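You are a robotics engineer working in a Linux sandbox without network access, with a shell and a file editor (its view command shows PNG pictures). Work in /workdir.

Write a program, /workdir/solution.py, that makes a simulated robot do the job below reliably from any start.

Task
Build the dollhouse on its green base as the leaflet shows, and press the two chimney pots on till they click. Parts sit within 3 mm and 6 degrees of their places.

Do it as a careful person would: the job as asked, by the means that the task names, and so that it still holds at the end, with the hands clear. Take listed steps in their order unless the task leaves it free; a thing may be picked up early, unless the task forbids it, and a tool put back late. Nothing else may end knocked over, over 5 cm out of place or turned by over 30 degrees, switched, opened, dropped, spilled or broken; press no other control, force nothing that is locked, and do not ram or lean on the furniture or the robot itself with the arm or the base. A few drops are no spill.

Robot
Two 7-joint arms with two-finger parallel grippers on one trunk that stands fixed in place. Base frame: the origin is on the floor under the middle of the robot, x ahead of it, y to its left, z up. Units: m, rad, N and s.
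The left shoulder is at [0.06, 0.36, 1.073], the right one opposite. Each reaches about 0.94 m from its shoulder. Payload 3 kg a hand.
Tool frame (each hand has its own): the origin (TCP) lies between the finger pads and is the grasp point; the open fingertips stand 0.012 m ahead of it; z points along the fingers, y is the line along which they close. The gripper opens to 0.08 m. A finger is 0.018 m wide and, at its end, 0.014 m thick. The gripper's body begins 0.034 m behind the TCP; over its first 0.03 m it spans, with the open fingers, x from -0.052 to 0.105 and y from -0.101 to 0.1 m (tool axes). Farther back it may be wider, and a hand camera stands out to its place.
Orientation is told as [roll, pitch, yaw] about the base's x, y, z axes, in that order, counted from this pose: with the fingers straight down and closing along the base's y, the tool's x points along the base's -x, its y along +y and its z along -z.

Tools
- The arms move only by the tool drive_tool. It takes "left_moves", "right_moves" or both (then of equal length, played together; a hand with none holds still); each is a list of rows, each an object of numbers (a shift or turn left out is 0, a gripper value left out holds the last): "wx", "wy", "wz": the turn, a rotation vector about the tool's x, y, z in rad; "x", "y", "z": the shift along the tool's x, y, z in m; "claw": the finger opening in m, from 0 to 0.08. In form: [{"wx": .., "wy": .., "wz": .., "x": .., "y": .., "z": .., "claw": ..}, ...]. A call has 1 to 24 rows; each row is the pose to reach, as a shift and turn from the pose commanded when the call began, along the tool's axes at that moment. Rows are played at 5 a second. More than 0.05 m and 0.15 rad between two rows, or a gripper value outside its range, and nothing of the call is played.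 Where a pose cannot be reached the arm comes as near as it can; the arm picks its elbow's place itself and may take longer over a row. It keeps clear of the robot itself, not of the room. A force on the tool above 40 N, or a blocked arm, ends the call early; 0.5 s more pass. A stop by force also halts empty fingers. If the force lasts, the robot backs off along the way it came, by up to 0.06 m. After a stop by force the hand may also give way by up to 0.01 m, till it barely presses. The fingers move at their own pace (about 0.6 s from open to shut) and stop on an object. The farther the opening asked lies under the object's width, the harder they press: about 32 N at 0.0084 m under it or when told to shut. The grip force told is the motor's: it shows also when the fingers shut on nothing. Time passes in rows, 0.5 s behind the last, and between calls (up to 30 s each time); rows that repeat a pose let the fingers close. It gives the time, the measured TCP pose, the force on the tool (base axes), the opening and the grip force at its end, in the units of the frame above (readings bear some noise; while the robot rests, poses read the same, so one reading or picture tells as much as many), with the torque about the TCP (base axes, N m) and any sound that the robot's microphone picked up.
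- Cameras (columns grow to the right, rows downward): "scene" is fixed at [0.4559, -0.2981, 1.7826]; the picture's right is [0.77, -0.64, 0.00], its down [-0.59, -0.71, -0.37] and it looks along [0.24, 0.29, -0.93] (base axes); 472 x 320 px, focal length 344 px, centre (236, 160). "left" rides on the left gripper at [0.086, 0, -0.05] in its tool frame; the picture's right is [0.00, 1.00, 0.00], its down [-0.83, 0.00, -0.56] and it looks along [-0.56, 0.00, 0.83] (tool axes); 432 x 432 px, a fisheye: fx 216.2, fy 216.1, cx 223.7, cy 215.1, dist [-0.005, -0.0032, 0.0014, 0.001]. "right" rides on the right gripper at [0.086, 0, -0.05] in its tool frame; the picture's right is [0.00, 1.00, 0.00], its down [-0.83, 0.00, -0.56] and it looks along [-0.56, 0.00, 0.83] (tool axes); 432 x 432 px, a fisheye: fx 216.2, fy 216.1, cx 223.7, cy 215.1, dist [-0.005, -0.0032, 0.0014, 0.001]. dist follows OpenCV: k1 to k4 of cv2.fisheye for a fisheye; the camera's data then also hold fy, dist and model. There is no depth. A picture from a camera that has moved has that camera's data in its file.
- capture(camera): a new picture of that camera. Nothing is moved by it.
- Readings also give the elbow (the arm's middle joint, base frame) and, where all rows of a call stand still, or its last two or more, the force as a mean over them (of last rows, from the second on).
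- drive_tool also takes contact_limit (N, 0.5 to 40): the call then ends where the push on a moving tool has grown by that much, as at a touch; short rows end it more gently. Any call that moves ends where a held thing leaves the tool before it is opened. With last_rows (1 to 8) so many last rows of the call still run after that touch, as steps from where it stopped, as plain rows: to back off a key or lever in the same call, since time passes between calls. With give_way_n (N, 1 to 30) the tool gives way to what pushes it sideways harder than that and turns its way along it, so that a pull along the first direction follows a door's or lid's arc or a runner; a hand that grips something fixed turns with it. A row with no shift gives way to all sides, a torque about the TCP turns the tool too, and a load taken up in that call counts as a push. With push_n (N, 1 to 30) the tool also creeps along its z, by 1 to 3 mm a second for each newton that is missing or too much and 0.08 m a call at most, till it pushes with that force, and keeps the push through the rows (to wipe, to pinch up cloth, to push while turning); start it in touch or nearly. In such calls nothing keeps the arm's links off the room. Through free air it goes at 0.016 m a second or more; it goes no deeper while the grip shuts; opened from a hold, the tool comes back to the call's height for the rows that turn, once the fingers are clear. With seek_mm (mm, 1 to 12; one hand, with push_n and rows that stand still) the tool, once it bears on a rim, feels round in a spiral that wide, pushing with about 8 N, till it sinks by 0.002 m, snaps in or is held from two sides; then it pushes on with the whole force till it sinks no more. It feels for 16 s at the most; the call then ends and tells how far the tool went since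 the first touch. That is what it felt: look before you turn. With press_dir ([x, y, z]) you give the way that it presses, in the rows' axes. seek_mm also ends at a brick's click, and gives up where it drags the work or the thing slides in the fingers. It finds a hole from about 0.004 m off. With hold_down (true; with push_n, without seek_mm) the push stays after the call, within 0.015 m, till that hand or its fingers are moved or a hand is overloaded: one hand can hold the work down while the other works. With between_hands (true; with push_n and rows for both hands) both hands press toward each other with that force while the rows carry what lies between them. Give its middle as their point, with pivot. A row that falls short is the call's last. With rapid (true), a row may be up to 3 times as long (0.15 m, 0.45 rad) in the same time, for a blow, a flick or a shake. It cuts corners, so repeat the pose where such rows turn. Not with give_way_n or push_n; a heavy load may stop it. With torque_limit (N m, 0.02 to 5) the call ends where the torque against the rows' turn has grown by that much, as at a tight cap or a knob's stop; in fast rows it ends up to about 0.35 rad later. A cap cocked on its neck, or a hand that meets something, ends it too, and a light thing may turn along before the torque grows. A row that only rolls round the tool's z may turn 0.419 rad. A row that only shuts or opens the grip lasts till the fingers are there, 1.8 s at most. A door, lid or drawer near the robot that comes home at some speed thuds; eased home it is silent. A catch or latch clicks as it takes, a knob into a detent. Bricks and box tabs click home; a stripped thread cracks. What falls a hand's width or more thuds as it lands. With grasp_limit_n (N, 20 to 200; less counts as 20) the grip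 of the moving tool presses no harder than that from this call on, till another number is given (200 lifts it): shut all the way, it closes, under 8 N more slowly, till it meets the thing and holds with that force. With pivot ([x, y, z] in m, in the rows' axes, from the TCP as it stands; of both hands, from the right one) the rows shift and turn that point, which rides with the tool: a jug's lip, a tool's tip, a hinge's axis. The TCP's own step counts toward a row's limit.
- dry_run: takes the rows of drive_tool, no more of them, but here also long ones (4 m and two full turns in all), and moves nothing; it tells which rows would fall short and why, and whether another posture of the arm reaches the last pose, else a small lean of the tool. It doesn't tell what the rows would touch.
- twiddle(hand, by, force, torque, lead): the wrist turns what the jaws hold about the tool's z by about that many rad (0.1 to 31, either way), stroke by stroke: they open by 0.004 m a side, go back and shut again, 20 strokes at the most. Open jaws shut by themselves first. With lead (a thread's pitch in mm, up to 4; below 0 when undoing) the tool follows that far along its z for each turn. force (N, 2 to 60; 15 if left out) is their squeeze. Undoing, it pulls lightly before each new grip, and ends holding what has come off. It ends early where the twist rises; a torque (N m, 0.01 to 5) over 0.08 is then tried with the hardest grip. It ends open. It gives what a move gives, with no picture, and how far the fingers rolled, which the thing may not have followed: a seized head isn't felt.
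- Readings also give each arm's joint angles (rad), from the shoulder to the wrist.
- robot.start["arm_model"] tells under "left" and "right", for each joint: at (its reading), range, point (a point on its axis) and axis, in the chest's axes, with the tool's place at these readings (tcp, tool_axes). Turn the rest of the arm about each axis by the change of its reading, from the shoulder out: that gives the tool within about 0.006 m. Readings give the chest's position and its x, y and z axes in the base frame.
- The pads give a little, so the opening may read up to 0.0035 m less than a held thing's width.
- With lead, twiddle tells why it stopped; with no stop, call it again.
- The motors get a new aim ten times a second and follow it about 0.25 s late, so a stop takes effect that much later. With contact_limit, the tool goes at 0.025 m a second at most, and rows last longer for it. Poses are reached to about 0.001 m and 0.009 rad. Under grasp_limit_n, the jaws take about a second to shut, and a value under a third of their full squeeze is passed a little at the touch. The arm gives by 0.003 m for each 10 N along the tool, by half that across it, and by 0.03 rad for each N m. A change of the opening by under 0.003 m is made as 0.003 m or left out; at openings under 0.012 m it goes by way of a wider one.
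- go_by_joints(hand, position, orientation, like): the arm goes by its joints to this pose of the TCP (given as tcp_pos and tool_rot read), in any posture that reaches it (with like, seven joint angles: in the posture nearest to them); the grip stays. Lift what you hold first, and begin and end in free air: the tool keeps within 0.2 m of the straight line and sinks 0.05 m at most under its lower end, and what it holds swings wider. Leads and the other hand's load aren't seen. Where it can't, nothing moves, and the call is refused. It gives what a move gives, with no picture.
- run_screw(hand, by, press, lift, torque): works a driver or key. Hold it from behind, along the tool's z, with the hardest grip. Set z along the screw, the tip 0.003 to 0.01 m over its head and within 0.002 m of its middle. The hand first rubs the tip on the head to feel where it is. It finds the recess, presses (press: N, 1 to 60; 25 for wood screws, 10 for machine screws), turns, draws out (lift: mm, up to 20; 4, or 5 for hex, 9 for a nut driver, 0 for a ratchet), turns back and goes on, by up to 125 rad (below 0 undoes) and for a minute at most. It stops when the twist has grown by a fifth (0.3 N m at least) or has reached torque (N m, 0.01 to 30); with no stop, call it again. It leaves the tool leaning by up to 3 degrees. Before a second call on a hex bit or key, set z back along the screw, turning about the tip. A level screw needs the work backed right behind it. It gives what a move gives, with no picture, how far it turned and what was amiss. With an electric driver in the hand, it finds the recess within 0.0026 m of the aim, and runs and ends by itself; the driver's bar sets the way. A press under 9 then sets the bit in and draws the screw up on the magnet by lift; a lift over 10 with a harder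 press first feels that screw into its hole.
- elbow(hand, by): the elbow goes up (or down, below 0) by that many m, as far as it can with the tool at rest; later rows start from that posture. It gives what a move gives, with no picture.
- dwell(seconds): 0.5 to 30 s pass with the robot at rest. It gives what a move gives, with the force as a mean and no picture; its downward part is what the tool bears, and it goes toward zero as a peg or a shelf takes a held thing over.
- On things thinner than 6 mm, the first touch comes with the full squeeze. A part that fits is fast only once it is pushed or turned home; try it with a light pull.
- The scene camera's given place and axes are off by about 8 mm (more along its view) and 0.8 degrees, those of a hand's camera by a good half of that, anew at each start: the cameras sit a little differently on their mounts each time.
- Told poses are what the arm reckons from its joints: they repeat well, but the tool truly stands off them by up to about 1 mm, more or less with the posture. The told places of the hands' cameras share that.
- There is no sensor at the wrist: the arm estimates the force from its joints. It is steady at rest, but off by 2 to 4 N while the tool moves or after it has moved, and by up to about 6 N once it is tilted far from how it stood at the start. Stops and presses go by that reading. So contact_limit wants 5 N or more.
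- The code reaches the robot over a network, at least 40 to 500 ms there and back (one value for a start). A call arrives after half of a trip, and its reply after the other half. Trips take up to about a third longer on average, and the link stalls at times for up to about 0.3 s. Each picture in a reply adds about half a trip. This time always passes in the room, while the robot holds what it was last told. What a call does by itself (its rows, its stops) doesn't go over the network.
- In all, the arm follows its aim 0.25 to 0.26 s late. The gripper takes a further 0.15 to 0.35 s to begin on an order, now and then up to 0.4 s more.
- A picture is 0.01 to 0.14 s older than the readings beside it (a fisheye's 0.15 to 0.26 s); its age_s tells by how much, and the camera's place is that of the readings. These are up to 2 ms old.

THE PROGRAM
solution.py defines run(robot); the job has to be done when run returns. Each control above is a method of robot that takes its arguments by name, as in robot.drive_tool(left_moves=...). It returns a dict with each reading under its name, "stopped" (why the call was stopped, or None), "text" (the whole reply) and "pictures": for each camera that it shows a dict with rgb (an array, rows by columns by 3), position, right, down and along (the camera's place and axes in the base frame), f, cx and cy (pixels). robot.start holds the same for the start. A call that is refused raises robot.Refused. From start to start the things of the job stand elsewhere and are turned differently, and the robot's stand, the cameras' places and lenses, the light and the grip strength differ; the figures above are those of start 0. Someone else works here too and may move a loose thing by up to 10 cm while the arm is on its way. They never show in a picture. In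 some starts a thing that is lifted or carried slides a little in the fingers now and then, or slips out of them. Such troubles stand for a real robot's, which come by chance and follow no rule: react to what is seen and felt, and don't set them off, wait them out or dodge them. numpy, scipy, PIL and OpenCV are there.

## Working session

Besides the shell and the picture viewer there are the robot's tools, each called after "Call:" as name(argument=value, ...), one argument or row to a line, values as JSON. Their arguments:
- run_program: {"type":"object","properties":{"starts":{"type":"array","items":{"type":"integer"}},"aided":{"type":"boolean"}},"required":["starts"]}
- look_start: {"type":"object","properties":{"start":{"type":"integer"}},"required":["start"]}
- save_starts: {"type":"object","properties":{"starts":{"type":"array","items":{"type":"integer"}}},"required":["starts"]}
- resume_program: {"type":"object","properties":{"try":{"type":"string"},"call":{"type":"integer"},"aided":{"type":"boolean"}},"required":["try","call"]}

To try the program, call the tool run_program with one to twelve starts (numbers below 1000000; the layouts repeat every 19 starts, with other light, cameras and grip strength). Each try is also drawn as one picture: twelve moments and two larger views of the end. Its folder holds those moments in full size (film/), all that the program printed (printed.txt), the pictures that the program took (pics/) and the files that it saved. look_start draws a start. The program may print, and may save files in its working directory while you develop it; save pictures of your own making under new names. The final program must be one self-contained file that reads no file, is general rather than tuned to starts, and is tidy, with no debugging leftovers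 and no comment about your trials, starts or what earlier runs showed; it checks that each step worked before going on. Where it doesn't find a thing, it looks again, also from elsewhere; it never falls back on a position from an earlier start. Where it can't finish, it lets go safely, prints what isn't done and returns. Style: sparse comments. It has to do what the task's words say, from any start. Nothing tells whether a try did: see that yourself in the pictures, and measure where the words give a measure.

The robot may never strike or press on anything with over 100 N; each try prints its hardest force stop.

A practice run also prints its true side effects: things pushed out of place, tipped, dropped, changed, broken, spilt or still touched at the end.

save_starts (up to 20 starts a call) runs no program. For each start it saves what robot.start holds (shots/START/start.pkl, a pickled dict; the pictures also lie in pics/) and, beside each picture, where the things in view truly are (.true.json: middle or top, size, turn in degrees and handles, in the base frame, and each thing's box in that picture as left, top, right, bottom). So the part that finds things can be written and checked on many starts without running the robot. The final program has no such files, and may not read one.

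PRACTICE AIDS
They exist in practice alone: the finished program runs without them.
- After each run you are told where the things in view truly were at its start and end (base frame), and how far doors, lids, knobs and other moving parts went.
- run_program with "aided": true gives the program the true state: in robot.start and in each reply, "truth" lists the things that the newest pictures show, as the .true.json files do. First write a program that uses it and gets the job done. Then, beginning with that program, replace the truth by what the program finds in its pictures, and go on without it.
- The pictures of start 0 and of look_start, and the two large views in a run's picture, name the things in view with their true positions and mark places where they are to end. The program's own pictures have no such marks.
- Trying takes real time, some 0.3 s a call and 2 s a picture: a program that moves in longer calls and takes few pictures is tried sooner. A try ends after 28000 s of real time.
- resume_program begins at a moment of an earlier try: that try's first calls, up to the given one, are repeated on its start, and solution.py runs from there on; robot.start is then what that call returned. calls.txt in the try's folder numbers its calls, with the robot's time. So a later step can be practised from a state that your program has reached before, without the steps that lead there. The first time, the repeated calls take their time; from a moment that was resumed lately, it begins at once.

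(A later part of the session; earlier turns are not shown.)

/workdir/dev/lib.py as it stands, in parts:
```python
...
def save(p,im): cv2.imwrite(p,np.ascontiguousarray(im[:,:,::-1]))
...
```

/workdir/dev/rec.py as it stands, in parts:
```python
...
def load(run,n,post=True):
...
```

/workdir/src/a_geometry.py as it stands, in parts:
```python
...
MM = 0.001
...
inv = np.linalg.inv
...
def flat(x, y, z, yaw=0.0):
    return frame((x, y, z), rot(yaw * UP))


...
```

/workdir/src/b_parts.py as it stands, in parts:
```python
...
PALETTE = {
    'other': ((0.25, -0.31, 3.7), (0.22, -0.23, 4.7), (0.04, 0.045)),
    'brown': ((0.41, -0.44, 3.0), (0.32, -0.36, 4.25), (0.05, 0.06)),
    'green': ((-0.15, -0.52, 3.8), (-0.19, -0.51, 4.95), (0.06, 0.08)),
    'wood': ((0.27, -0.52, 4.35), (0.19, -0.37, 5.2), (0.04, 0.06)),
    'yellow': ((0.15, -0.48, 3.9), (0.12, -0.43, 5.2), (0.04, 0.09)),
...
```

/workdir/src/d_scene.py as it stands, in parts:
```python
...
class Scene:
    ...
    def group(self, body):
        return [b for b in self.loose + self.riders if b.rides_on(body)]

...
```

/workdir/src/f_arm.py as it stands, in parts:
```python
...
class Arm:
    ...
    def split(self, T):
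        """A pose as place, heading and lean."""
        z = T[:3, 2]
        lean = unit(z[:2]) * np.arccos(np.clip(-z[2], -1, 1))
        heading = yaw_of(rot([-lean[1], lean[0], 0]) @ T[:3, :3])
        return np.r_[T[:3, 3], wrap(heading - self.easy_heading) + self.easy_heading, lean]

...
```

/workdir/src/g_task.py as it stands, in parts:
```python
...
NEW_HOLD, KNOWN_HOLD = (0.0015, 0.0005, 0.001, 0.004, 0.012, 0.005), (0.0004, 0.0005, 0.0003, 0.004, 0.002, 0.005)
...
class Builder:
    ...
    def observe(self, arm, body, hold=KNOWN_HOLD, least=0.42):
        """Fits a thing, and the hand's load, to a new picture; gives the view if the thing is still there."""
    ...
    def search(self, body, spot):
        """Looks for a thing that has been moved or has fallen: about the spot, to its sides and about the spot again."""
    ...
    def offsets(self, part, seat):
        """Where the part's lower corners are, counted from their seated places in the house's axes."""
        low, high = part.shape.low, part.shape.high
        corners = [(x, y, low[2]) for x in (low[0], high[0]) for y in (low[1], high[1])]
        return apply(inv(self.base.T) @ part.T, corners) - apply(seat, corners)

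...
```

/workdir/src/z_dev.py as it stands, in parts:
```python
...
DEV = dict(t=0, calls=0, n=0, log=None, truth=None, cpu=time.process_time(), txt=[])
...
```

View /workdir/v/c.png

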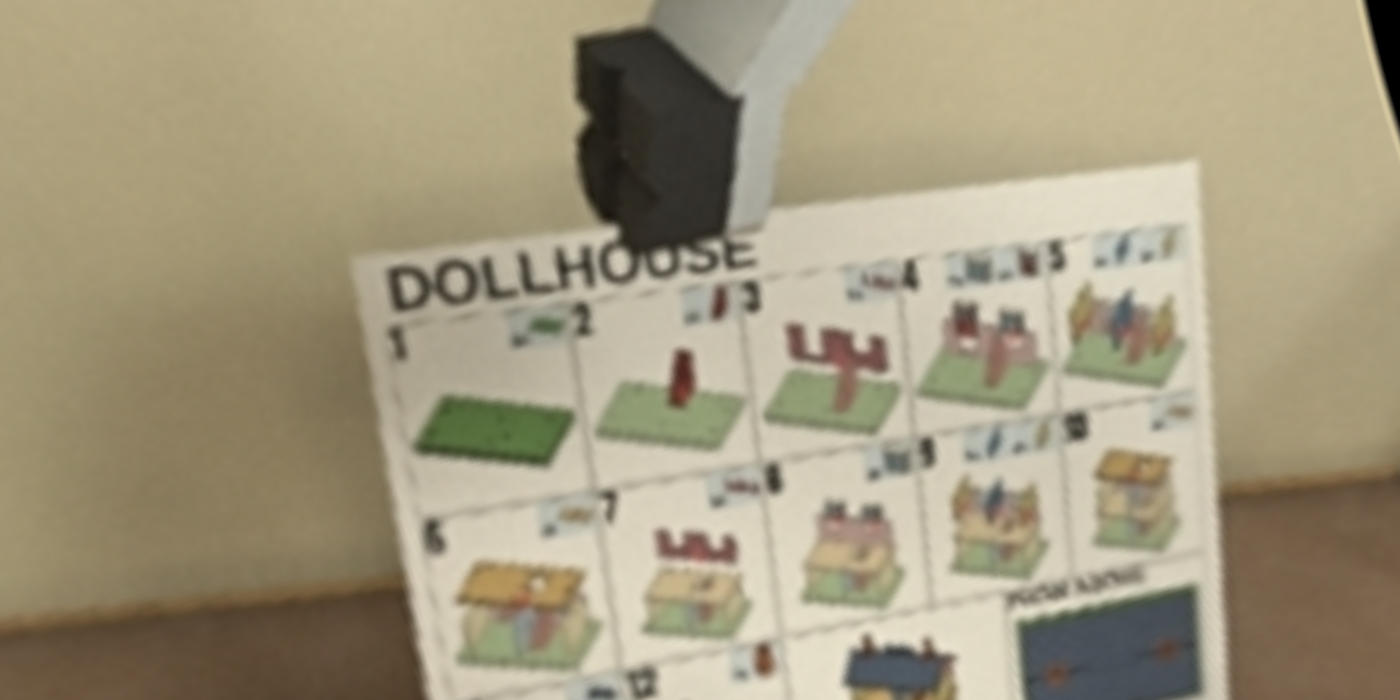

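View /workdir/v/a.png

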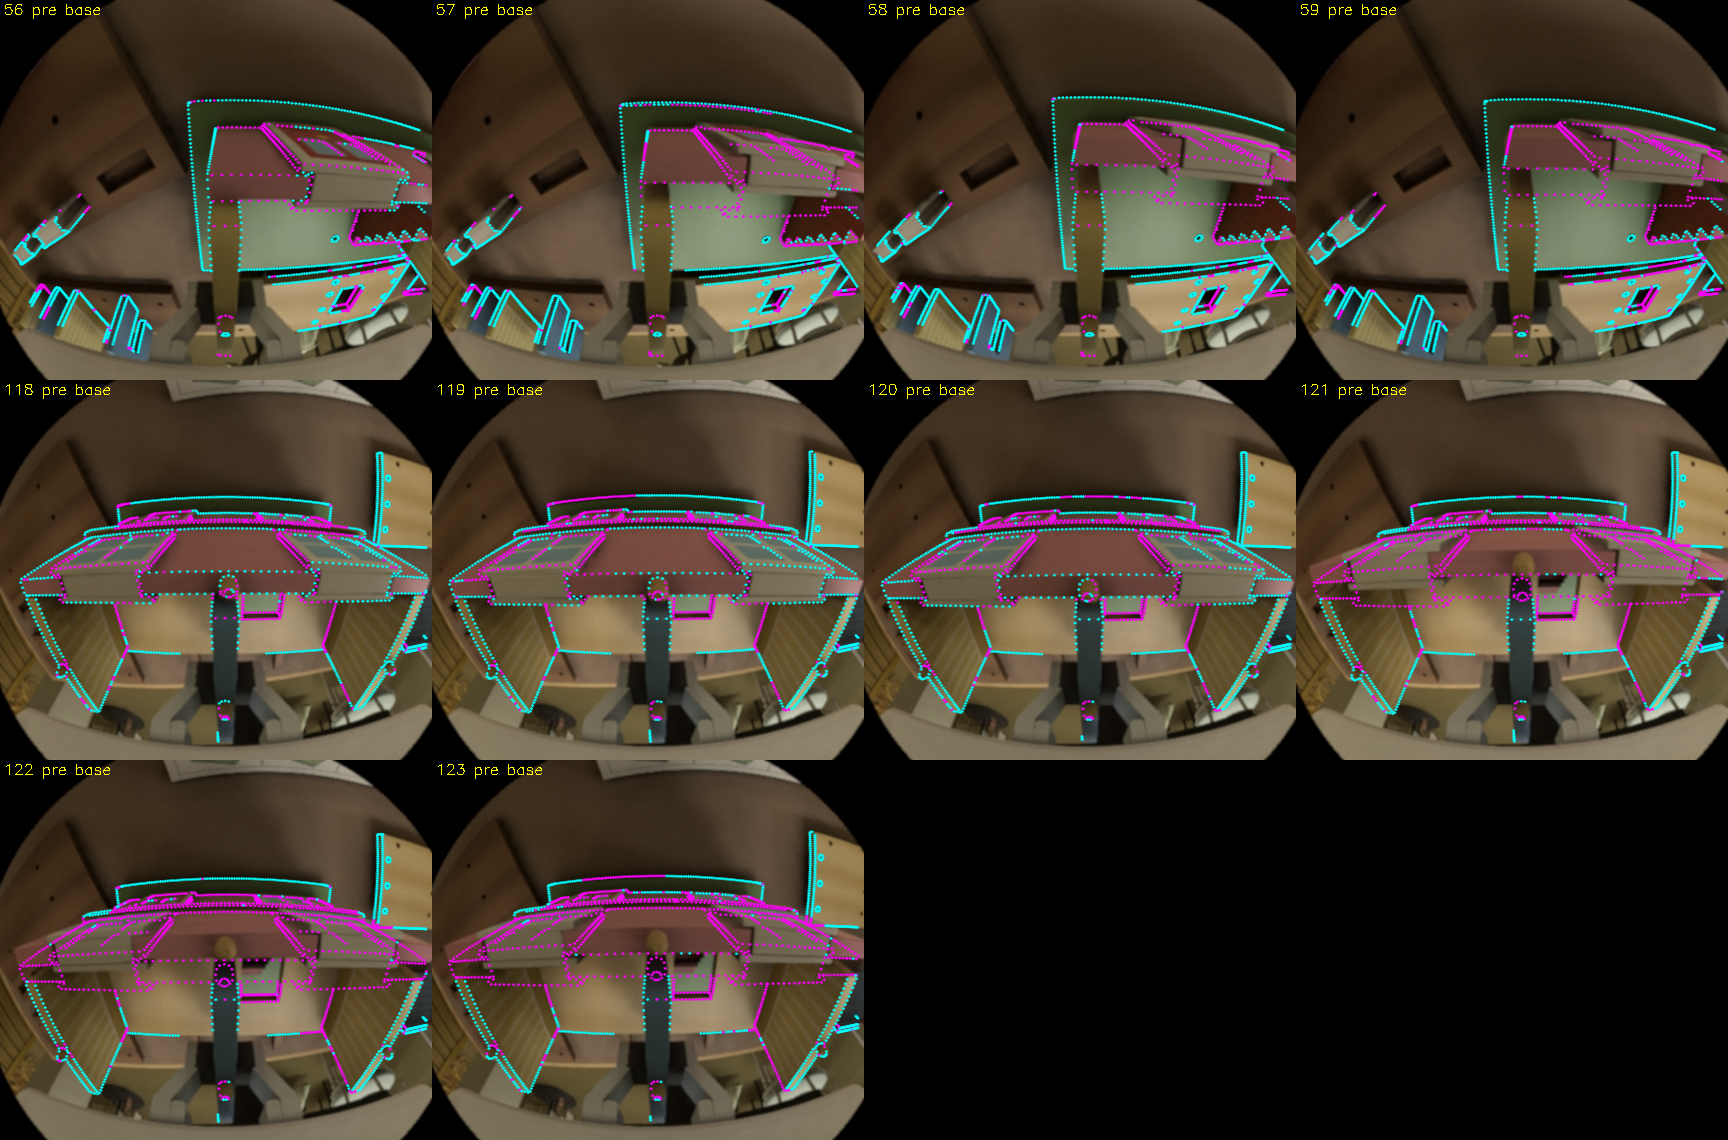

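```bash
cd /workdir && python - <<'E'
import glob,re,collections
import numpy as np
res=collections.defaultdict(list); F=collections.defaultdict(list)
for f in sorted(glob.glob('runs/03[04]_*/log.txt')+glob.glob('runs/02[4-9]_*/log.txt')):
    name=None;hs=[];stray=False
    for l in open(f):
        m=re.search(r'== (.*?) (left|right) lean',l)
        if m: name=m.group(1); hs=[]; stray='skew' in l
        m=re.search(r'height (\S+) \[(.*)\]',l)
        if m: hs.append(float(m.group(1))); fo=[float(x) for x in m.group(2).split()]
        if '  check ' in l and hs and not stray:
            res[name].append(len(hs)); F[name].append(fo)
            if len(hs)>2: print(f,name,hs)
            hs=[]
for k,v in res.items(): print(k,len(v),sorted(collections.Counter(v).items()),np.mean(F[k],0).round(1))
E
```

```text
runs/034_start1101/log.txt inner wall [5.9, 6.2, 6.7, -0.6]
runs/034_start1101/log.txt inner wall [6.0, 7.1, 7.5, 5.7, 6.9, 6.8, 8.1, -1.0]
runs/034_start1102/log.txt inner wall [6.8, 5.7, 7.6, -0.6]
runs/034_start1105/log.txt inner wall [6.4, 6.6, 7.5, 6.9, 7.3, 7.0, 7.4, -0.5]
runs/034_start1106/log.txt side wall [7.1, 7.6, 8.0, 0.6]
runs/034_start1106/log.txt side wall [6.7, 6.8, 7.9, -0.6]
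runs/034_start1106/log.txt inner wall [6.9, 6.7, 6.8, -0.4]
staircase 55 [(1, 52), (2, 3)] [0.5 0.2 1.2]
door wall 57 [(1, 56), (2, 1)] [0.1 0.2 2.4]
door 55 [(1, 55)] [0.  0.1 0.5]
window 194 [(1, 193), (2, 1)] [-0.2  0.2  0.5]
side wall 196 [(1, 189), (2, 5), (4, 2)] [-0.5  0.4  3.1]
inner wall 91 [(1, 82), (2, 4), (4, 3), (8, 2)] [-0.2  0.1  2.4]
floor 100 [(1, 98), (2, 2)] [-0.1  0.   2.1]
window wall 55 [(1, 55)] [0.1 0.1 2.3]
roof 38 [(1, 35), (2, 3)] [-0.5  0.1  1.4]
chimney pot 68 [(1, 68)] [ 0.  -0.1  3.5]
```

```bash
cd /workdir/dev && cat lib.py | head -40; grep -n "'pink':" bak6/b_parts.py ../src/b_parts.py; python rec.py 034_start1106 s6 "c(180,150,270,370)" 117 118 120 raw 120
```

```text
import pickle,glob,os,sys,time
_src=''.join(open(f).read() for f in sorted(glob.glob('/workdir/src/*.py')))
exec(compile(_src,'src','exec'))
np.set_printoptions(precision=2,suppress=True,linewidth=170)
class FA:
    def __init__(s): s.mount_error=np.zeros(6); s.tint=np.zeros(3)
FINGERS=lambda w: Shape([Solid('other',[(x,s*(w/2+y),z) for x in(-11,11) for y,z in((-1,14),(16,14),(27,-25),(27,-36),(-1,-36))]) for s in(-1,1)])
def loadv(f,arm):
    d=pickle.load(open(f,'rb')); v=View(d['pic'],arm); v.name=os.path.basename(f)[:-4]; v.truth=d.get('truth')
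    v.hand=Body('hand',FINGERS(d.get('w',0.08)*1e3),v.told@inv(MOUNT)); return v
def save(p,im): cv2.imwrite(p,np.ascontiguousarray(im[:,:,::-1]))
def tile(ims,cols):
    h=max(i.shape[0] for i in ims); w=max(i.shape[1] for i in ims)
    M=np.zeros((h*((len(ims)+cols-1)//cols),w*cols,3),np.uint8)
    for k,i in enumerate(ims): M[k//cols*h:k//cols*h+i.shape[0],k%cols*w:k%cols*w+i.shape[1]]=i
    return M
def draw(v,edges,s=2,crop=None,found=False):
    im=cv2.resize(v.rgb.astype(np.uint8),None,fx=s,fy=s,interpolation=cv2.INTER_CUBIC)
    for e in edges:
        if e.view is not v: continue
        px,gap,b=e.match(0.8)
        for p,g,bb,a in zip(px,gap,b,e.across):
            q=((p+0.5)*s-0.5)*16
            cv2.circle(im,tuple(int(x) for x in q.round()),12,(0,255,255) if bb>0.5 else (255,0,255),-1,cv2.LINE_AA,4)
    if crop is not None: im=im[max(0,crop[1])*s:crop[3]*s,max(0,crop[0])*s:crop[2]*s]
    im=im.copy(); cv2.putText(im,getattr(v,'name',''),(3,14),0,0.5,(255,255,0)); return im
def around(v,body,pad=12):
    p=v.project(apply(body.T,body.shape.corners)); return [int(x) for x in np.r_[p.min(0)-pad,p.max(0)+pad]]
def ortho(v,o,ex,ey,w,h,res=0.0002,grid=0.01):
    a,b=np.meshgrid((np.arange(int(round(w/res)))+.5)*res,(np.arange(int(round(h/res)))+.5)*res)
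    uv=v.project(np.array(o)+a[...,None]*np.array(ex)+b[...,None]*np.array(ey)).astype(np.float32)
    im=cv2.remap(v.rgb.astype(np.uint8),uv,None,cv2.INTER_CUBIC)
    if grid:
        n=int(round(grid/res))
        for dx in (-1,0):
            for dy in (-1,0): im[n+dx::n,n+dy::n]=(0,255,255)
    return im
def from_truth(truth):
    out=[]
    for t in truth:
bak6/b_parts.py:12:    'pink': ((0.49, -0.08, 3.5), (0.41, -0.02, 4.8), (0.05, 0.06)),
../src/b_parts.py:12:    'pink': ((0.50, -0.16, 3.5), (0.38, -0.05, 4.8), (0.05, 0.07)),
```

View /workdir/v/a.png

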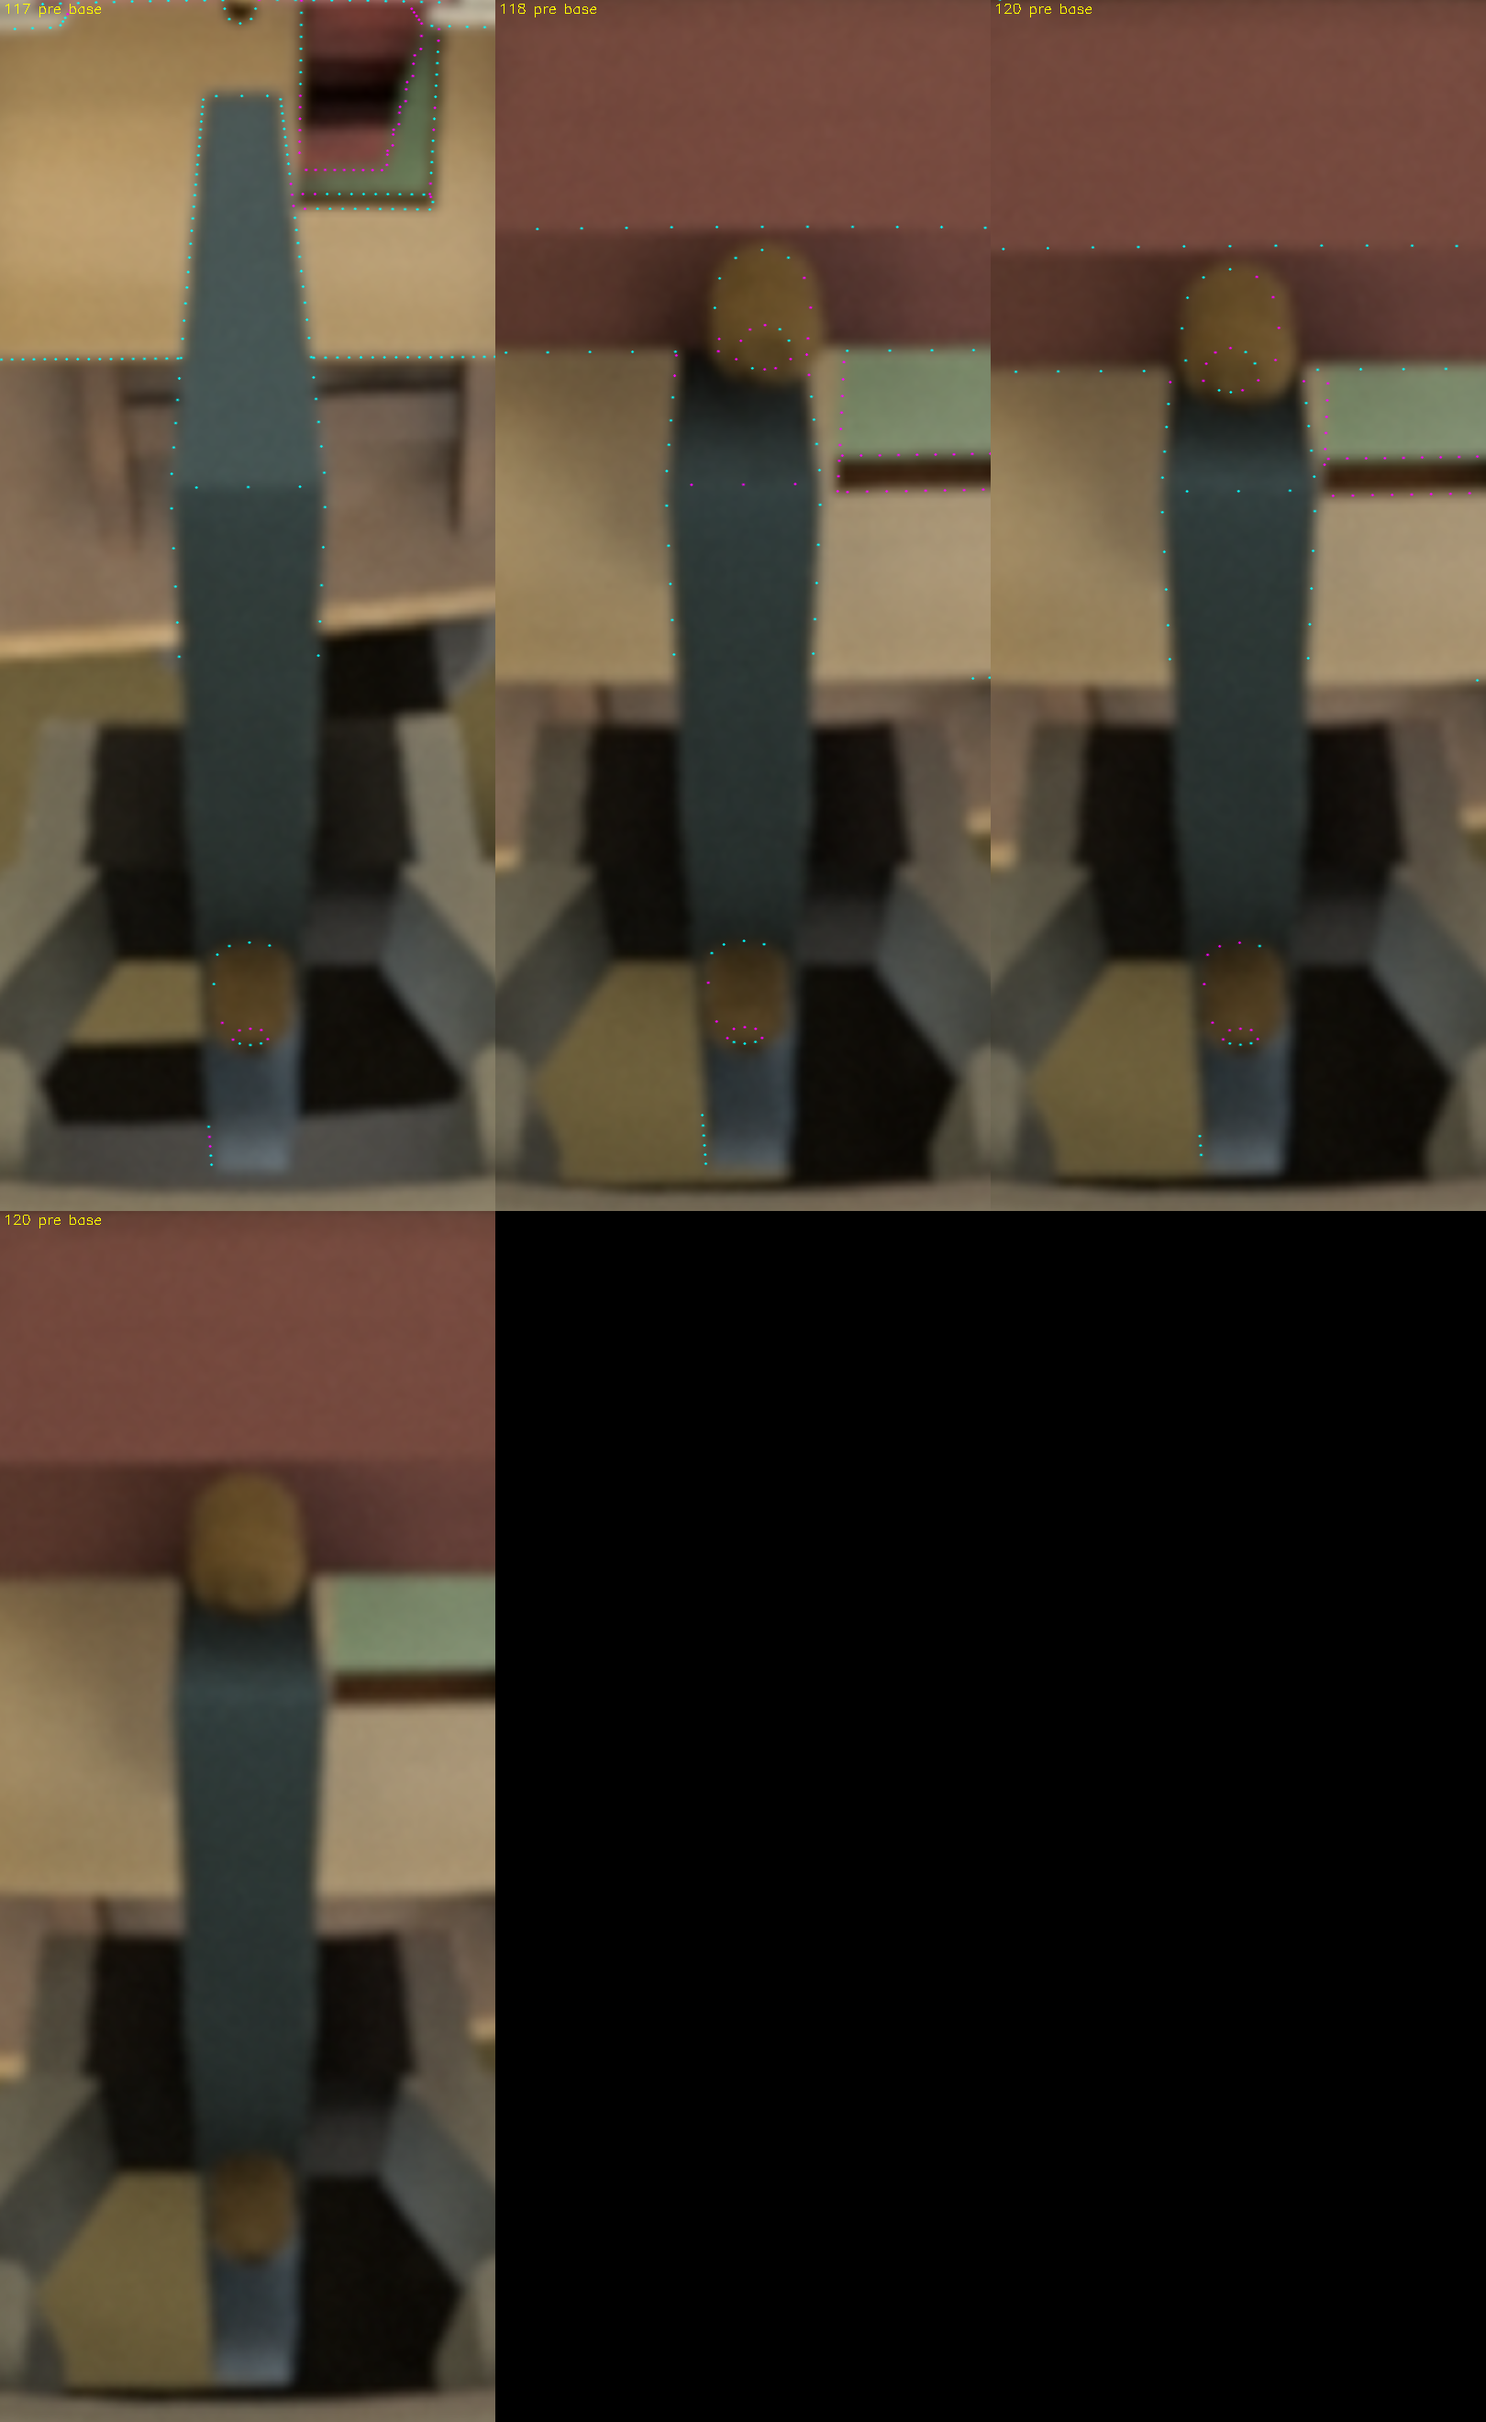

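```bash
cd /workdir && python - <<'E'
import glob,re
for f in sorted(glob.glob('runs/034_*/log.txt')):
    blk=[];name=''
    for l in open(f):
        if ' == ' in l: blk=[]
        blk.append(l)
        if '  check ' in l and sum('height' in x for x in blk)>1 and 'wall' in blk[0] and '1106' not in f:
            print(f); print(''.join(x[:130].rstrip()+'\n' for x in blk if 'STOP' not in x))
E
```

```text
runs/034_start1101/log.txt
  547 c222 v70 == inner wall left lean 5 cost 1.0
  551 c224 v71 see short rack 0.76/430 [0.2 0.3 -0.4|2 -1 1]
  555 c227 v72 see short rack 0.68/379 [-0.6 -0.3 -0.1|-0 2 -1]
  558 c228 v72   grip 8.0 [-0.1 -0.4 0.1|4 3 2]
  564 c231 v73 see base 0.74/407 [-0.1 0.4 0.0|3 2 -3] held 0.62/111 [0.0 0.6 0.6|-1 2 3]
  574 c235 v74 see base 0.66/558 [-0.1 0.1 0.4|-2 -3 2] held 0.58/86 [-0.3 0.4 0.5|1 2 3]
  574 c235 v74   off [0.2 -1.2 10.2|-3 5 -7]
  576 c237 v75 see base 0.67/571 [0.1 0.0 -0.0|0 0 0] held 0.60/82 [-0.5 0.4 0.5|1 1 4]
  576 c237 v75   off [0.2 -0.0 11.3|-1 -3 1]
  579 c238 v75   height 5.9 [1.9 1.7 0.8]
  582 c241 v76 see base 0.66/571 [0.0 -0.2 -0.3|-2 0 -0] held 0.60/82 [-1.1 0.4 0.9|1 -7 3]
  582 c241 v76   off [-0.9 -1.1 10.5|-10 6 2]
  587 c243 v77 see base 0.55/576 [0.4 0.6 0.3|-14 2 0] held 0.61/87 [-1.2 0.5 0.6|0 -8 4]
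  587 c243 v77   off [0.2 -0.9 10.9|14 -4 1]
  589 c245 v78 see base 0.52/584 [-0.4 -0.7 -0.1|12 -1 -0] held 0.61/87 [-1.0 0.5 0.6|0 -8 3]
  589 c245 v78   off [0.1 1.4 11.3|-7 -5 2]
  592 c247 v79 see base 0.66/572 [0.0 0.3 -0.2|1 0 0] held 0.61/85 [-0.9 0.3 0.7|1 -8 1]
  592 c247 v79   off [-0.3 -0.4 11.1|-2 7 -6]
  594 c248 v79   height 6.2 [-0.5  2.1  2.6]
  597 c251 v80 see base 0.54/572 [0.2 0.1 0.3|-1 -0 -1] held 0.61/82 [-1.1 0.4 0.6|1 -11 2]
  597 c251 v80   off [-1.0 0.8 10.6|-6 7 -7]
  603 c253 v81 see base 0.52/572 [-0.0 -0.2 -0.0|4 -0 3] held 0.60/82 [-1.2 0.5 0.7|0 -11 3]
  603 c253 v81   off [0.5 1.3 10.7|0 0 -2]
  605 c254 v81   height 6.7 [1.4 2.1 3.1]
  608 c257 v82 see base 0.66/577 [-0.1 0.9 -0.1|-1 -0 -1] held 0.59/89 [-0.9 0.3 0.6|-0 -19 4]
  608 c257 v82   off [0.1 -2.3 11.8|-10 -1 5]
  613 c259 v83 see base 0.65/574 [0.2 0.2 0.3|-1 0 1] held 0.58/90 [-1.1 0.5 0.5|0 -19 3]
  613 c259 v83   off [0.7 -2.1 10.1|0 -5 -2]
  615 c261 v84 see base 0.65/577 [-0.3 -0.1 0.0|1 -0 -1] held 0.57/89 [-1.3 0.1 0.5|0 -18 1]
  615 c261 v84   off [0.3 -1.2 11.2|-1 -5 1]
  618 c262 v84   height -0.6 [-0.8  1.4  1.9]
  622 c265 v85 see base 0.67/671 [0.4 0.0 -0.0|-0 -1 -0]
  622 c265 v85   check 0.67 [-0.3 -0.1 -0.6|4 2 1]

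runs/034_start1101/log.txt
  849 c379 v120 == inner wall left lean 10 cost 1.2
  854 c381 v121 see short rack 0.77/99 [-0.2 0.5 0.1|1 -2 4]
  858 c384 v122 see short rack 0.68/138 [-0.2 -0.3 -0.5|-0 2 -6]
  860 c385 v122   grip 8.0 [-0.1 0.3 0.5|-1 7 4]
  866 c388 v123 see base 0.69/412 [-0.5 0.9 0.1|3 1 -1] held 0.63/97 [-0.7 0.5 0.9|2 5 5]
  877 c392 v124 see base 0.61/668 [0.7 -0.2 0.2|-3 -2 1] held 0.51/71 [-1.0 0.7 0.8|0 5 5]
  877 c392 v124   off [-1.0 0.0 10.6|4 8 -1]
  880 c394 v125 see base 0.59/665 [-0.2 -0.1 -0.2|-2 1 -1] held 0.51/72 [-0.9 0.3 1.0|0 4 4]
  880 c394 v125   off [0.4 -0.2 11.0|-2 -4 1]
  883 c395 v125   height 6.0 [1.9 2.7 2.5]
  886 c398 v126 see base 0.57/666 [-0.1 0.2 0.0|-1 -0 1] held 0.50/75 [-0.7 0.3 0.9|1 -9 4]
  886 c398 v126   off [0.6 -0.7 10.7|-12 5 1]
  891 c400 v127 see base 0.59/670 [0.3 0.2 -0.1|1 -2 1] held 0.53/75 [-1.1 0.2 0.9|0 -8 3]
  891 c400 v127   off [-0.4 -0.7 11.2|-2 1 0]
  894 c402 v128 see base 0.47/667 [-0.1 0.1 0.0|1 1 -2] held 0.54/74 [-1.3 0.3 0.9|1 -8 3]
  894 c402 v128   off [-0.5 0.1 10.6|-3 -0 2]
  897 c403 v128   height 7.1 [2.5 2.6 0.4]
  900 c406 v129 see base 0.45/666 [0.3 -0.2 -0.0|-9 0 2] held 0.54/72 [-1.6 0.5 1.4|1 -9 4]
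  900 c406 v129   off [0.2 0.1 10.8|5 -8 -1]
  905 c408 v130 see base 0.41/664 [-0.2 -0.6 0.5|-2 1 -0] held 0.54/72 [-1.8 0.3 1.2|1 -9 3]
  905 c408 v130   off [-0.7 1.2 11.4|0 2 1]
  908 c410 v131 see base 0.40/665 [-0.1 0.5 0.7|-0 -0 1] held 0.55/72 [-1.8 0.4 1.1|1 -9 4]
  908 c410 v131   off [0.6 1.8 10.9|0 1 -0]
  910 c411 v131   height 7.5 [-1.5  2.   2.5]
  913 c414 v132 see base 0.58/662 [-0.1 0.0 0.1|1 0 1] held 0.53/78 [-1.8 0.4 1.1|1 -13 3]
  913 c414 v132   off [0.3 -1.6 11.1|-3 -0 0]
  918 c415 v132   height 5.7 [-1.   3.4  1. ]
  921 c418 v133 see base 0.46/666 [0.1 0.3 -0.1|5 0 0] held 0.53/74 [-1.5 0.3 0.9|1 -16 5]
  921 c418 v133   off [1.3 0.2 11.6|-12 -0 -2]
  927 c419 v133   height 6.9 [-3.1  0.9  4.4]
  930 c422 v134 see base 0.45/670 [-0.1 -0.5 0.0|-2 0 1] held 0.51/71 [-1.8 0.4 1.1|1 -16 3]
  930 c422 v134   off [-2.4 0.4 10.9|2 5 -2]
  934 c424 v135 see base 0.46/666 [0.1 0.5 0.1|3 0 -1] held 0.51/72 [-2.0 0.4 1.0|0 -15 4]
  934 c424 v135   off [-1.4 -0.2 11.2|-5 -3 3]
  938 c425 v135   height 6.8 [0.1 2.  1.4]
  940 c428 v136 see base 0.37/661 [0.0 0.1 0.7|-7 -2 -1] held 0.56/70 [-1.6 0.4 1.0|1 -20 3]
  940 c428 v136   off [-0.5 2.6 11.1|-3 1 3]
  946 c429 v136   height 8.1 [-1.1  2.5  2.5]
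  948 c432 v137 see base 0.58/650 [-0.1 -0.1 -0.2|-1 -1 0] held 0.50/78 [-1.9 0.6 1.3|0 -23 5]
  948 c432 v137   off [-0.2 -2.7 11.3|1 -5 -8]
  955 c433 v137   height -1.0 [-0.8  1.7  3.2]
  959 c436 v138 see base 0.61/668 [-0.1 -0.2 0.1|1 3 -0]
  959 c436 v138   check 0.66 [-0.9 -0.2 0.4|2 15 1]

runs/034_start1102/log.txt
  645 c262 v83 == side wall left lean 0 cost 1.2
  652 c264 v84 see short rack 0.73/248 [-0.1 -0.1 0.1|-1 -1 2]
  657 c267 v85 see short rack 0.69/332 [0.3 -0.2 -0.0|-0 1 -1]
  660 c268 v85   grip 7.9 [-0.3 0.9 0.0|2 3 6]
  667 c271 v86 see base 0.67/354 [-0.3 0.2 0.0|2 -1 0] held 0.66/93 [-0.4 0.5 -0.3|3 2 2]
  677 c275 v87 see base 0.59/351 [0.4 -0.0 -0.2|-4 1 -1] held 0.65/63 [-0.1 0.5 -0.0|1 2 3]
  677 c275 v87   off [-0.4 -0.4 10.8|2 -2 -4]
  680 c276 v87   height 6.9 [-0.9  1.4  1.9]
  684 c279 v88 see base 0.60/342 [0.2 -0.2 -0.0|-0 -0 2] held 0.65/63 [-0.7 0.6 -0.1|1 -0 2]
  684 c279 v88   off [-0.1 -0.0 10.8|-4 2 -1]
  690 c280 v88   height 0.2 [-1.3  4.1  4.7]
  695 c283 v89 see base 0.62/519 [-0.2 0.2 0.1|1 3 -1]
  695 c283 v89   check 0.71 [0.2 0.5 0.0|9 -1 3]

runs/034_start1102/log.txt
  695 c283 v89 == inner wall left lean 5 cost 0.4
  701 c285 v90 see short rack 0.76/91 [-0.1 0.5 0.1|0 -2 2]
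  706 c288 v91 see short rack 0.74/120 [0.0 -0.5 -0.2|-0 1 -1]
  709 c289 v91   grip 7.9 [-1.0 0.3 0.2|-2 -4 -2]
  716 c292 v92 see base 0.68/414 [0.3 0.2 -0.1|1 -3 1] held 0.72/77 [-1.5 0.7 0.5|3 -2 2]
  726 c296 v93 see base 0.59/716 [0.4 0.0 0.3|-1 -1 2] held 0.64/51 [-1.6 0.8 0.6|0 -2 3]
  726 c296 v93   off [-1.0 -0.4 10.8|-1 10 1]
  730 c298 v94 see base 0.58/717 [-0.2 -0.2 -0.2|-1 1 0] held 0.59/52 [-1.6 0.7 0.5|0 -3 2]
  730 c298 v94   off [-0.3 -0.0 11.3|-1 -3 2]
  734 c299 v94   height 6.8 [-0.4  2.2  2.2]
  737 c302 v95 see base 0.58/709 [0.0 0.7 0.2|0 1 -3] held 0.62/52 [-1.0 0.7 0.8|0 -11 2]
  737 c302 v95   off [0.4 -1.1 10.2|-12 3 6]
  744 c304 v96 see base 0.61/653 [0.1 -0.6 0.0|-9 -0 0] held 0.59/51 [-1.3 0.7 0.7|0 -11 3]
  744 c304 v96   off [-0.3 0.2 10.9|7 1 -5]
  748 c305 v96   height 5.7 [-0.9  2.1  2. ]
  752 c308 v97 see base 0.47/715 [-0.1 0.2 0.2|1 1 -2] held 0.66/51 [-2.1 0.7 0.3|1 -11 2]
  752 c308 v97   off [-0.4 0.7 11.5|3 0 3]
  758 c310 v98 see base 0.43/713 [-0.0 0.3 0.1|-6 -0 -1] held 0.63/49 [-1.9 0.7 0.4|1 -12 2]
  758 c310 v98   off [-0.3 1.0 10.7|8 0 4]
  761 c311 v98   height 7.6 [-2.3  2.1  1.6]
  765 c314 v99 see base 0.61/702 [-0.2 -0.1 -0.3|5 -2 -0] held 0.62/53 [-1.5 0.5 1.0|0 -18 2]
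  765 c314 v99   off [-0.3 -0.4 10.8|-9 2 4]
  771 c316 v100 see base 0.60/679 [0.2 0.0 0.1|7 1 -1] held 0.58/53 [-1.5 0.5 0.8|0 -18 2]
  771 c316 v100   off [-0.2 -1.0 10.5|-12 -6 -5]
  774 c317 v100   height -0.6 [-2.3  1.7  3.2]
  779 c320 v101 see base 0.63/674 [-0.3 0.1 -0.2|-0 -1 1]
  779 c320 v101   check 0.66 [0.1 -0.4 -0.2|2 -0 9]

runs/034_start1104/log.txt
  592 c264 v84 == side wall left lean 0 cost 1.2
  598 c266 v85 see short rack 0.76/272 [0.0 0.5 0.4|1 -2 1]
  603 c269 v86 see short rack 0.70/340 [-0.0 -0.4 -0.3|-2 1 0]
  606 c270 v86   grip 7.9 [-0.8 -0.0 -0.5|-1 1 -5]
  612 c273 v87 see base 0.68/348 [0.4 0.3 0.2|2 -0 1] held 0.63/95 [-0.9 0.6 -0.6|2 -2 3]
  623 c277 v88 see base 0.59/317 [0.0 -0.5 -0.2|-3 -2 1] held 0.61/66 [-1.0 0.5 -0.6|1 -2 3]
  623 c277 v88   off [0.2 0.2 11.5|-0 9 -8]
  626 c278 v88   height 7.3 [ 0.3 -1.1  0.7]
  630 c281 v89 see base 0.59/321 [-0.2 -0.1 -0.0|0 0 -2] held 0.62/66 [-1.0 0.6 -0.8|1 0 3]
  630 c281 v89   off [0.3 -0.1 10.6|-2 -3 2]
  635 c282 v89   height 0.7 [ 0.  -0.6  2.7]
  639 c285 v90 see base 0.60/499 [-0.1 0.8 0.2|1 0 0]
  639 c285 v90   check 0.70 [0.1 1.5 0.9|14 -1 3]

runs/034_start1105/log.txt
  574 c298 v94 == inner wall left lean 5 cost 0.4
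  578 c300 v95 see short rack 0.77/101 [-0.4 0.2 0.2|2 -1 -3]
  582 c303 v96 see short rack 0.68/147 [0.2 0.3 0.2|0 1 6]
  584 c304 v96   grip 8.1 [-0.4 0.6 0.0|2 -3 -11]
  590 c307 v97 see base 0.70/441 [-0.2 0.7 0.1|1 -1 -2] held 0.72/95 [-0.8 0.3 0.3|5 -6 2]
  598 c311 v98 see base 0.58/612 [0.5 -0.1 -0.1|-1 -1 1] held 0.58/63 [-0.9 0.3 0.5|3 -7 5]
  598 c311 v98   off [-0.9 0.1 11.0|2 5 -7]
  600 c313 v99 see base 0.58/614 [-0.3 -0.3 0.0|-2 1 -1] held 0.62/65 [-1.1 0.1 0.5|4 -7 4]
  600 c313 v99   off [0.4 -0.2 11.1|1 -1 2]
  603 c314 v99   height 6.4 [0.4 2.  1.9]
  606 c317 v100 see base 0.58/621 [0.3 0.4 0.2|0 -2 3] held 0.61/65 [-2.1 0.2 1.0|3 -12 2]
  606 c317 v100   off [0.0 -2.4 10.7|-7 0 -8]
  612 c319 v101 see base 0.47/632 [0.0 -0.1 -0.2|-0 3 -4] held 0.63/62 [-2.1 0.0 1.0|3 -13 1]
  612 c319 v101   off [-0.3 0.5 10.9|-0 -1 6]
  615 c321 v102 see base 0.49/631 [-0.0 -0.0 0.1|0 -1 2] held 0.63/62 [-2.2 0.0 0.9|2 -13 2]
  615 c321 v102   off [0.1 0.1 11.1|-0 -1 3]
  618 c322 v102   height 6.6 [0.4 0.8 1.8]
  621 c325 v103 see base 0.46/621 [-0.0 -0.0 0.3|-11 1 -2] held 0.62/60 [-1.7 0.3 0.8|2 -22 3]
  621 c325 v103   off [0.3 0.4 10.6|3 5 3]
  627 c327 v104 see base 0.44/623 [-0.2 0.2 -0.0|-1 -3 1] held 0.64/66 [-1.7 0.1 0.9|3 -22 2]
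  627 c327 v104   off [0.6 0.8 11.8|7 2 -6]
  629 c329 v105 see base 0.41/632 [-0.1 0.1 0.4|2 0 2] held 0.68/62 [-1.7 -0.1 0.8|3 -22 1]
  629 c329 v105   off [-0.1 1.5 11.0|2 -5 3]
  632 c330 v105   height 7.5 [-1.3  1.2  2.3]
  635 c333 v106 see base 0.47/631 [-0.0 -0.0 -0.3|6 2 -5] held 0.65/65 [-2.4 0.1 1.0|2 -23 1]
  635 c333 v106   off [-0.3 -0.7 11.0|-5 -0 7]
  641 c335 v107 see base 0.46/624 [0.1 0.1 0.1|5 1 -1] held 0.63/65 [-2.3 0.3 1.1|1 -23 1]
  641 c335 v107   off [0.0 -0.9 10.5|-3 -7 -2]
  644 c336 v107   height 6.9 [0.3 1.1 1.1]
  647 c339 v108 see base 0.47/623 [-0.2 0.1 -0.2|1 -1 2] held 0.63/61 [-2.0 -0.1 0.9|2 -27 2]
  647 c339 v108   off [0.9 0.4 11.2|-2 2 -3]
  652 c341 v109 see base 0.47/621 [-0.0 -0.0 0.0|-0 1 -1] held 0.63/61 [-2.0 -0.1 0.9|3 -27 2]
  652 c341 v109   off [1.2 0.3 10.8|-2 2 -2]
  655 c342 v109   height 7.3 [1.  1.7 1.7]
  658 c345 v110 see base 0.45/613 [0.1 -0.4 0.0|-4 -1 2] held 0.62/66 [-2.0 0.1 0.9|3 -29 1]
  658 c345 v110   off [-0.8 -0.3 10.2|4 -4 2]
  663 c347 v111 see base 0.45/627 [-0.1 0.4 0.1|4 0 0] held 0.63/63 [-2.2 0.1 0.9|2 -29 1]
  663 c347 v111   off [-1.4 -0.6 11.4|-8 -0 3]
  666 c348 v111   height 7.0 [0.9 1.7 0.6]
  669 c351 v112 see base 0.40/636 [0.3 0.0 0.6|-8 -2 -4] held 0.63/65 [-1.5 0.2 1.0|3 -36 2]
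  669 c351 v112   off [-0.5 2.9 11.5|-6 2 0]
  674 c352 v112   height 7.4 [-0.7  2.3  0.4]
  678 c355 v113 see base 0.59/604 [-0.0 -0.2 0.0|-1 -2 -1] held 0.63/67 [-1.7 -0.1 0.7|3 -40 1]
  678 c355 v113   off [-0.5 -2.9 11.4|-4 2 3]
  683 c357 v114 see base 0.60/602 [0.1 -0.1 -0.2|-0 2 -0] held 0.62/73 [-1.7 0.1 0.8|3 -41 2]
  683 c357 v114   off [0.0 -2.8 10.3|8 3 -6]
  686 c358 v114   height -0.5 [0.  0.8 1. ]
  690 c361 v115 see base 0.67/705 [0.1 0.2 0.3|6 -1 -0]
  690 c361 v115   check 0.73 [0.3 0.0 0.3|5 -4 3]

runs/034_start1110/log.txt
  283 c128 v42 == side wall left lean 0 cost 1.2
  288 c130 v43 see short rack 0.78/659 [1.2 -0.4 -0.1|-0 -0 0]
  292 c133 v44 see short rack 0.69/714 [0.1 -0.1 0.1|-2 -0 0]
  295 c134 v44   grip 7.9 [-0.2 -0.7 0.5|1 -5 -1]
  300 c137 v45 see base 0.73/341 [0.2 -0.4 0.6|2 1 -1] held 0.70/92 [-0.1 0.7 0.2|-0 -8 5]
  308 c141 v46 see base 0.66/316 [0.0 -0.1 -0.0|-3 0 -0] held 0.59/64 [-0.4 0.3 0.1|-0 -7 5]
  308 c141 v46   off [-0.7 -0.8 10.9|3 -1 -2]
  310 c143 v47 see base 0.65/317 [0.0 -0.0 -0.3|-0 0 1] held 0.61/62 [-0.5 0.6 0.1|0 -7 6]
  310 c143 v47   off [0.0 0.4 10.9|3 -1 -4]
  313 c144 v47   height 6.6 [-0.1  1.6 -3.5]
  316 c147 v48 see base 0.66/317 [0.0 0.0 0.1|-1 -0 -1] held 0.61/62 [-0.5 0.4 0.2|-0 -8 5]
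  316 c147 v48   off [-0.4 0.1 10.4|3 1 -0]
  320 c148 v48   height -0.0 [-0.7  2.2  1. ]
  325 c151 v49 see base 0.70/475 [0.2 0.1 -0.0|2 -1 1]
  325 c151 v49   check 0.76 [-0.0 1.1 0.7|10 1 3]
```

```bash
cd /workdir/dev && cat > bias.py <<'E'
from rec import *
import re,lib
OLD=((0.49, -0.08, 3.5), (0.41, -0.02, 4.8), (0.05, 0.06)); NEW=PALETTE['pink']
DEV['quiet']=True
rows=[]
for f in sorted(glob.glob('/workdir/runs/034_*/log.txt'))[int(sys.argv[1])::2]:
    run=f[:-8]; name=None
    for l in open(f):
        m=re.search(r'== (.*?) (left|right) lean',l)
        if m: name=m.group(1) if 'skew' not in l else None; k=0
        m=re.search(r' v(\d+) see base .* held',l)
        if m and name in('side wall','inner wall'):
            k+=1
            if k!=1: continue
            n=int(m.group(1)); out=[]
            for pal in (OLD,NEW):
                PALETTE['pink']=pal
                b,arm,v=load(run,n,False); arm.look=lambda:v
                b.observe(arm,b.base,NEW_HOLD); T0=b.base.T; h0=arm.hold.local
                b,arm,v=load(run,n+1,False); arm.look=lambda:v; b.base.T=T0; arm.hold.local=h0
                seat=b.steps[0].seat
                def off(): return (b.offsets(arm.load,seat if (inv(b.base.T)@arm.load.T)[0,0]>0 else seat@flat(0,0,0,np.pi))[:,:2].mean(0))/MM
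                o0=off(); b.observe(arm,b.base,KNOWN_HOLD); o1=off(); h1=arm.hold.local; arm.hold.local=h0; o2=off()
                out+=[o0[1],o1[1],o2[1]]
            rows.append([name=='inner wall']+out)
rows=np.array(rows); np.save('bias%s.npy'%sys.argv[1],rows)
E
(python bias.py 0 & python bias.py 1; wait); python - <<'E'
import numpy as np
np.set_printoptions(precision=2,suppress=True)
r=np.vstack([np.load('bias0.npy'),np.load('bias1.npy')])
for inner in (0,1):
    x=r[r[:,0]==inner][:,1:]; print('inner' if inner else 'side',len(x)); print(' old: high, low, low-with-high-hold | new'); print(x.mean(0)); print(x.std(0)); print('new-old',(x[:,3:]-x[:,:3]).mean(0),(x[:,3:]-x[:,:3]).std(0))
E
```

```text
side 46
 old: high, low, low-with-high-hold | new
[0.06 0.06 0.1  0.05 0.04 0.08]
[0.38 0.45 0.47 0.38 0.45 0.47]
new-old [-0.01 -0.02 -0.02] [0.01 0.01 0.01]
inner 21
 old: high, low, low-with-high-hold | new
[0.03 0.05 0.06 0.02 0.03 0.04]
[0.39 0.5  0.4  0.39 0.5  0.4 ]
new-old [-0.   -0.02 -0.02] [0.01 0.01 0.01]
```

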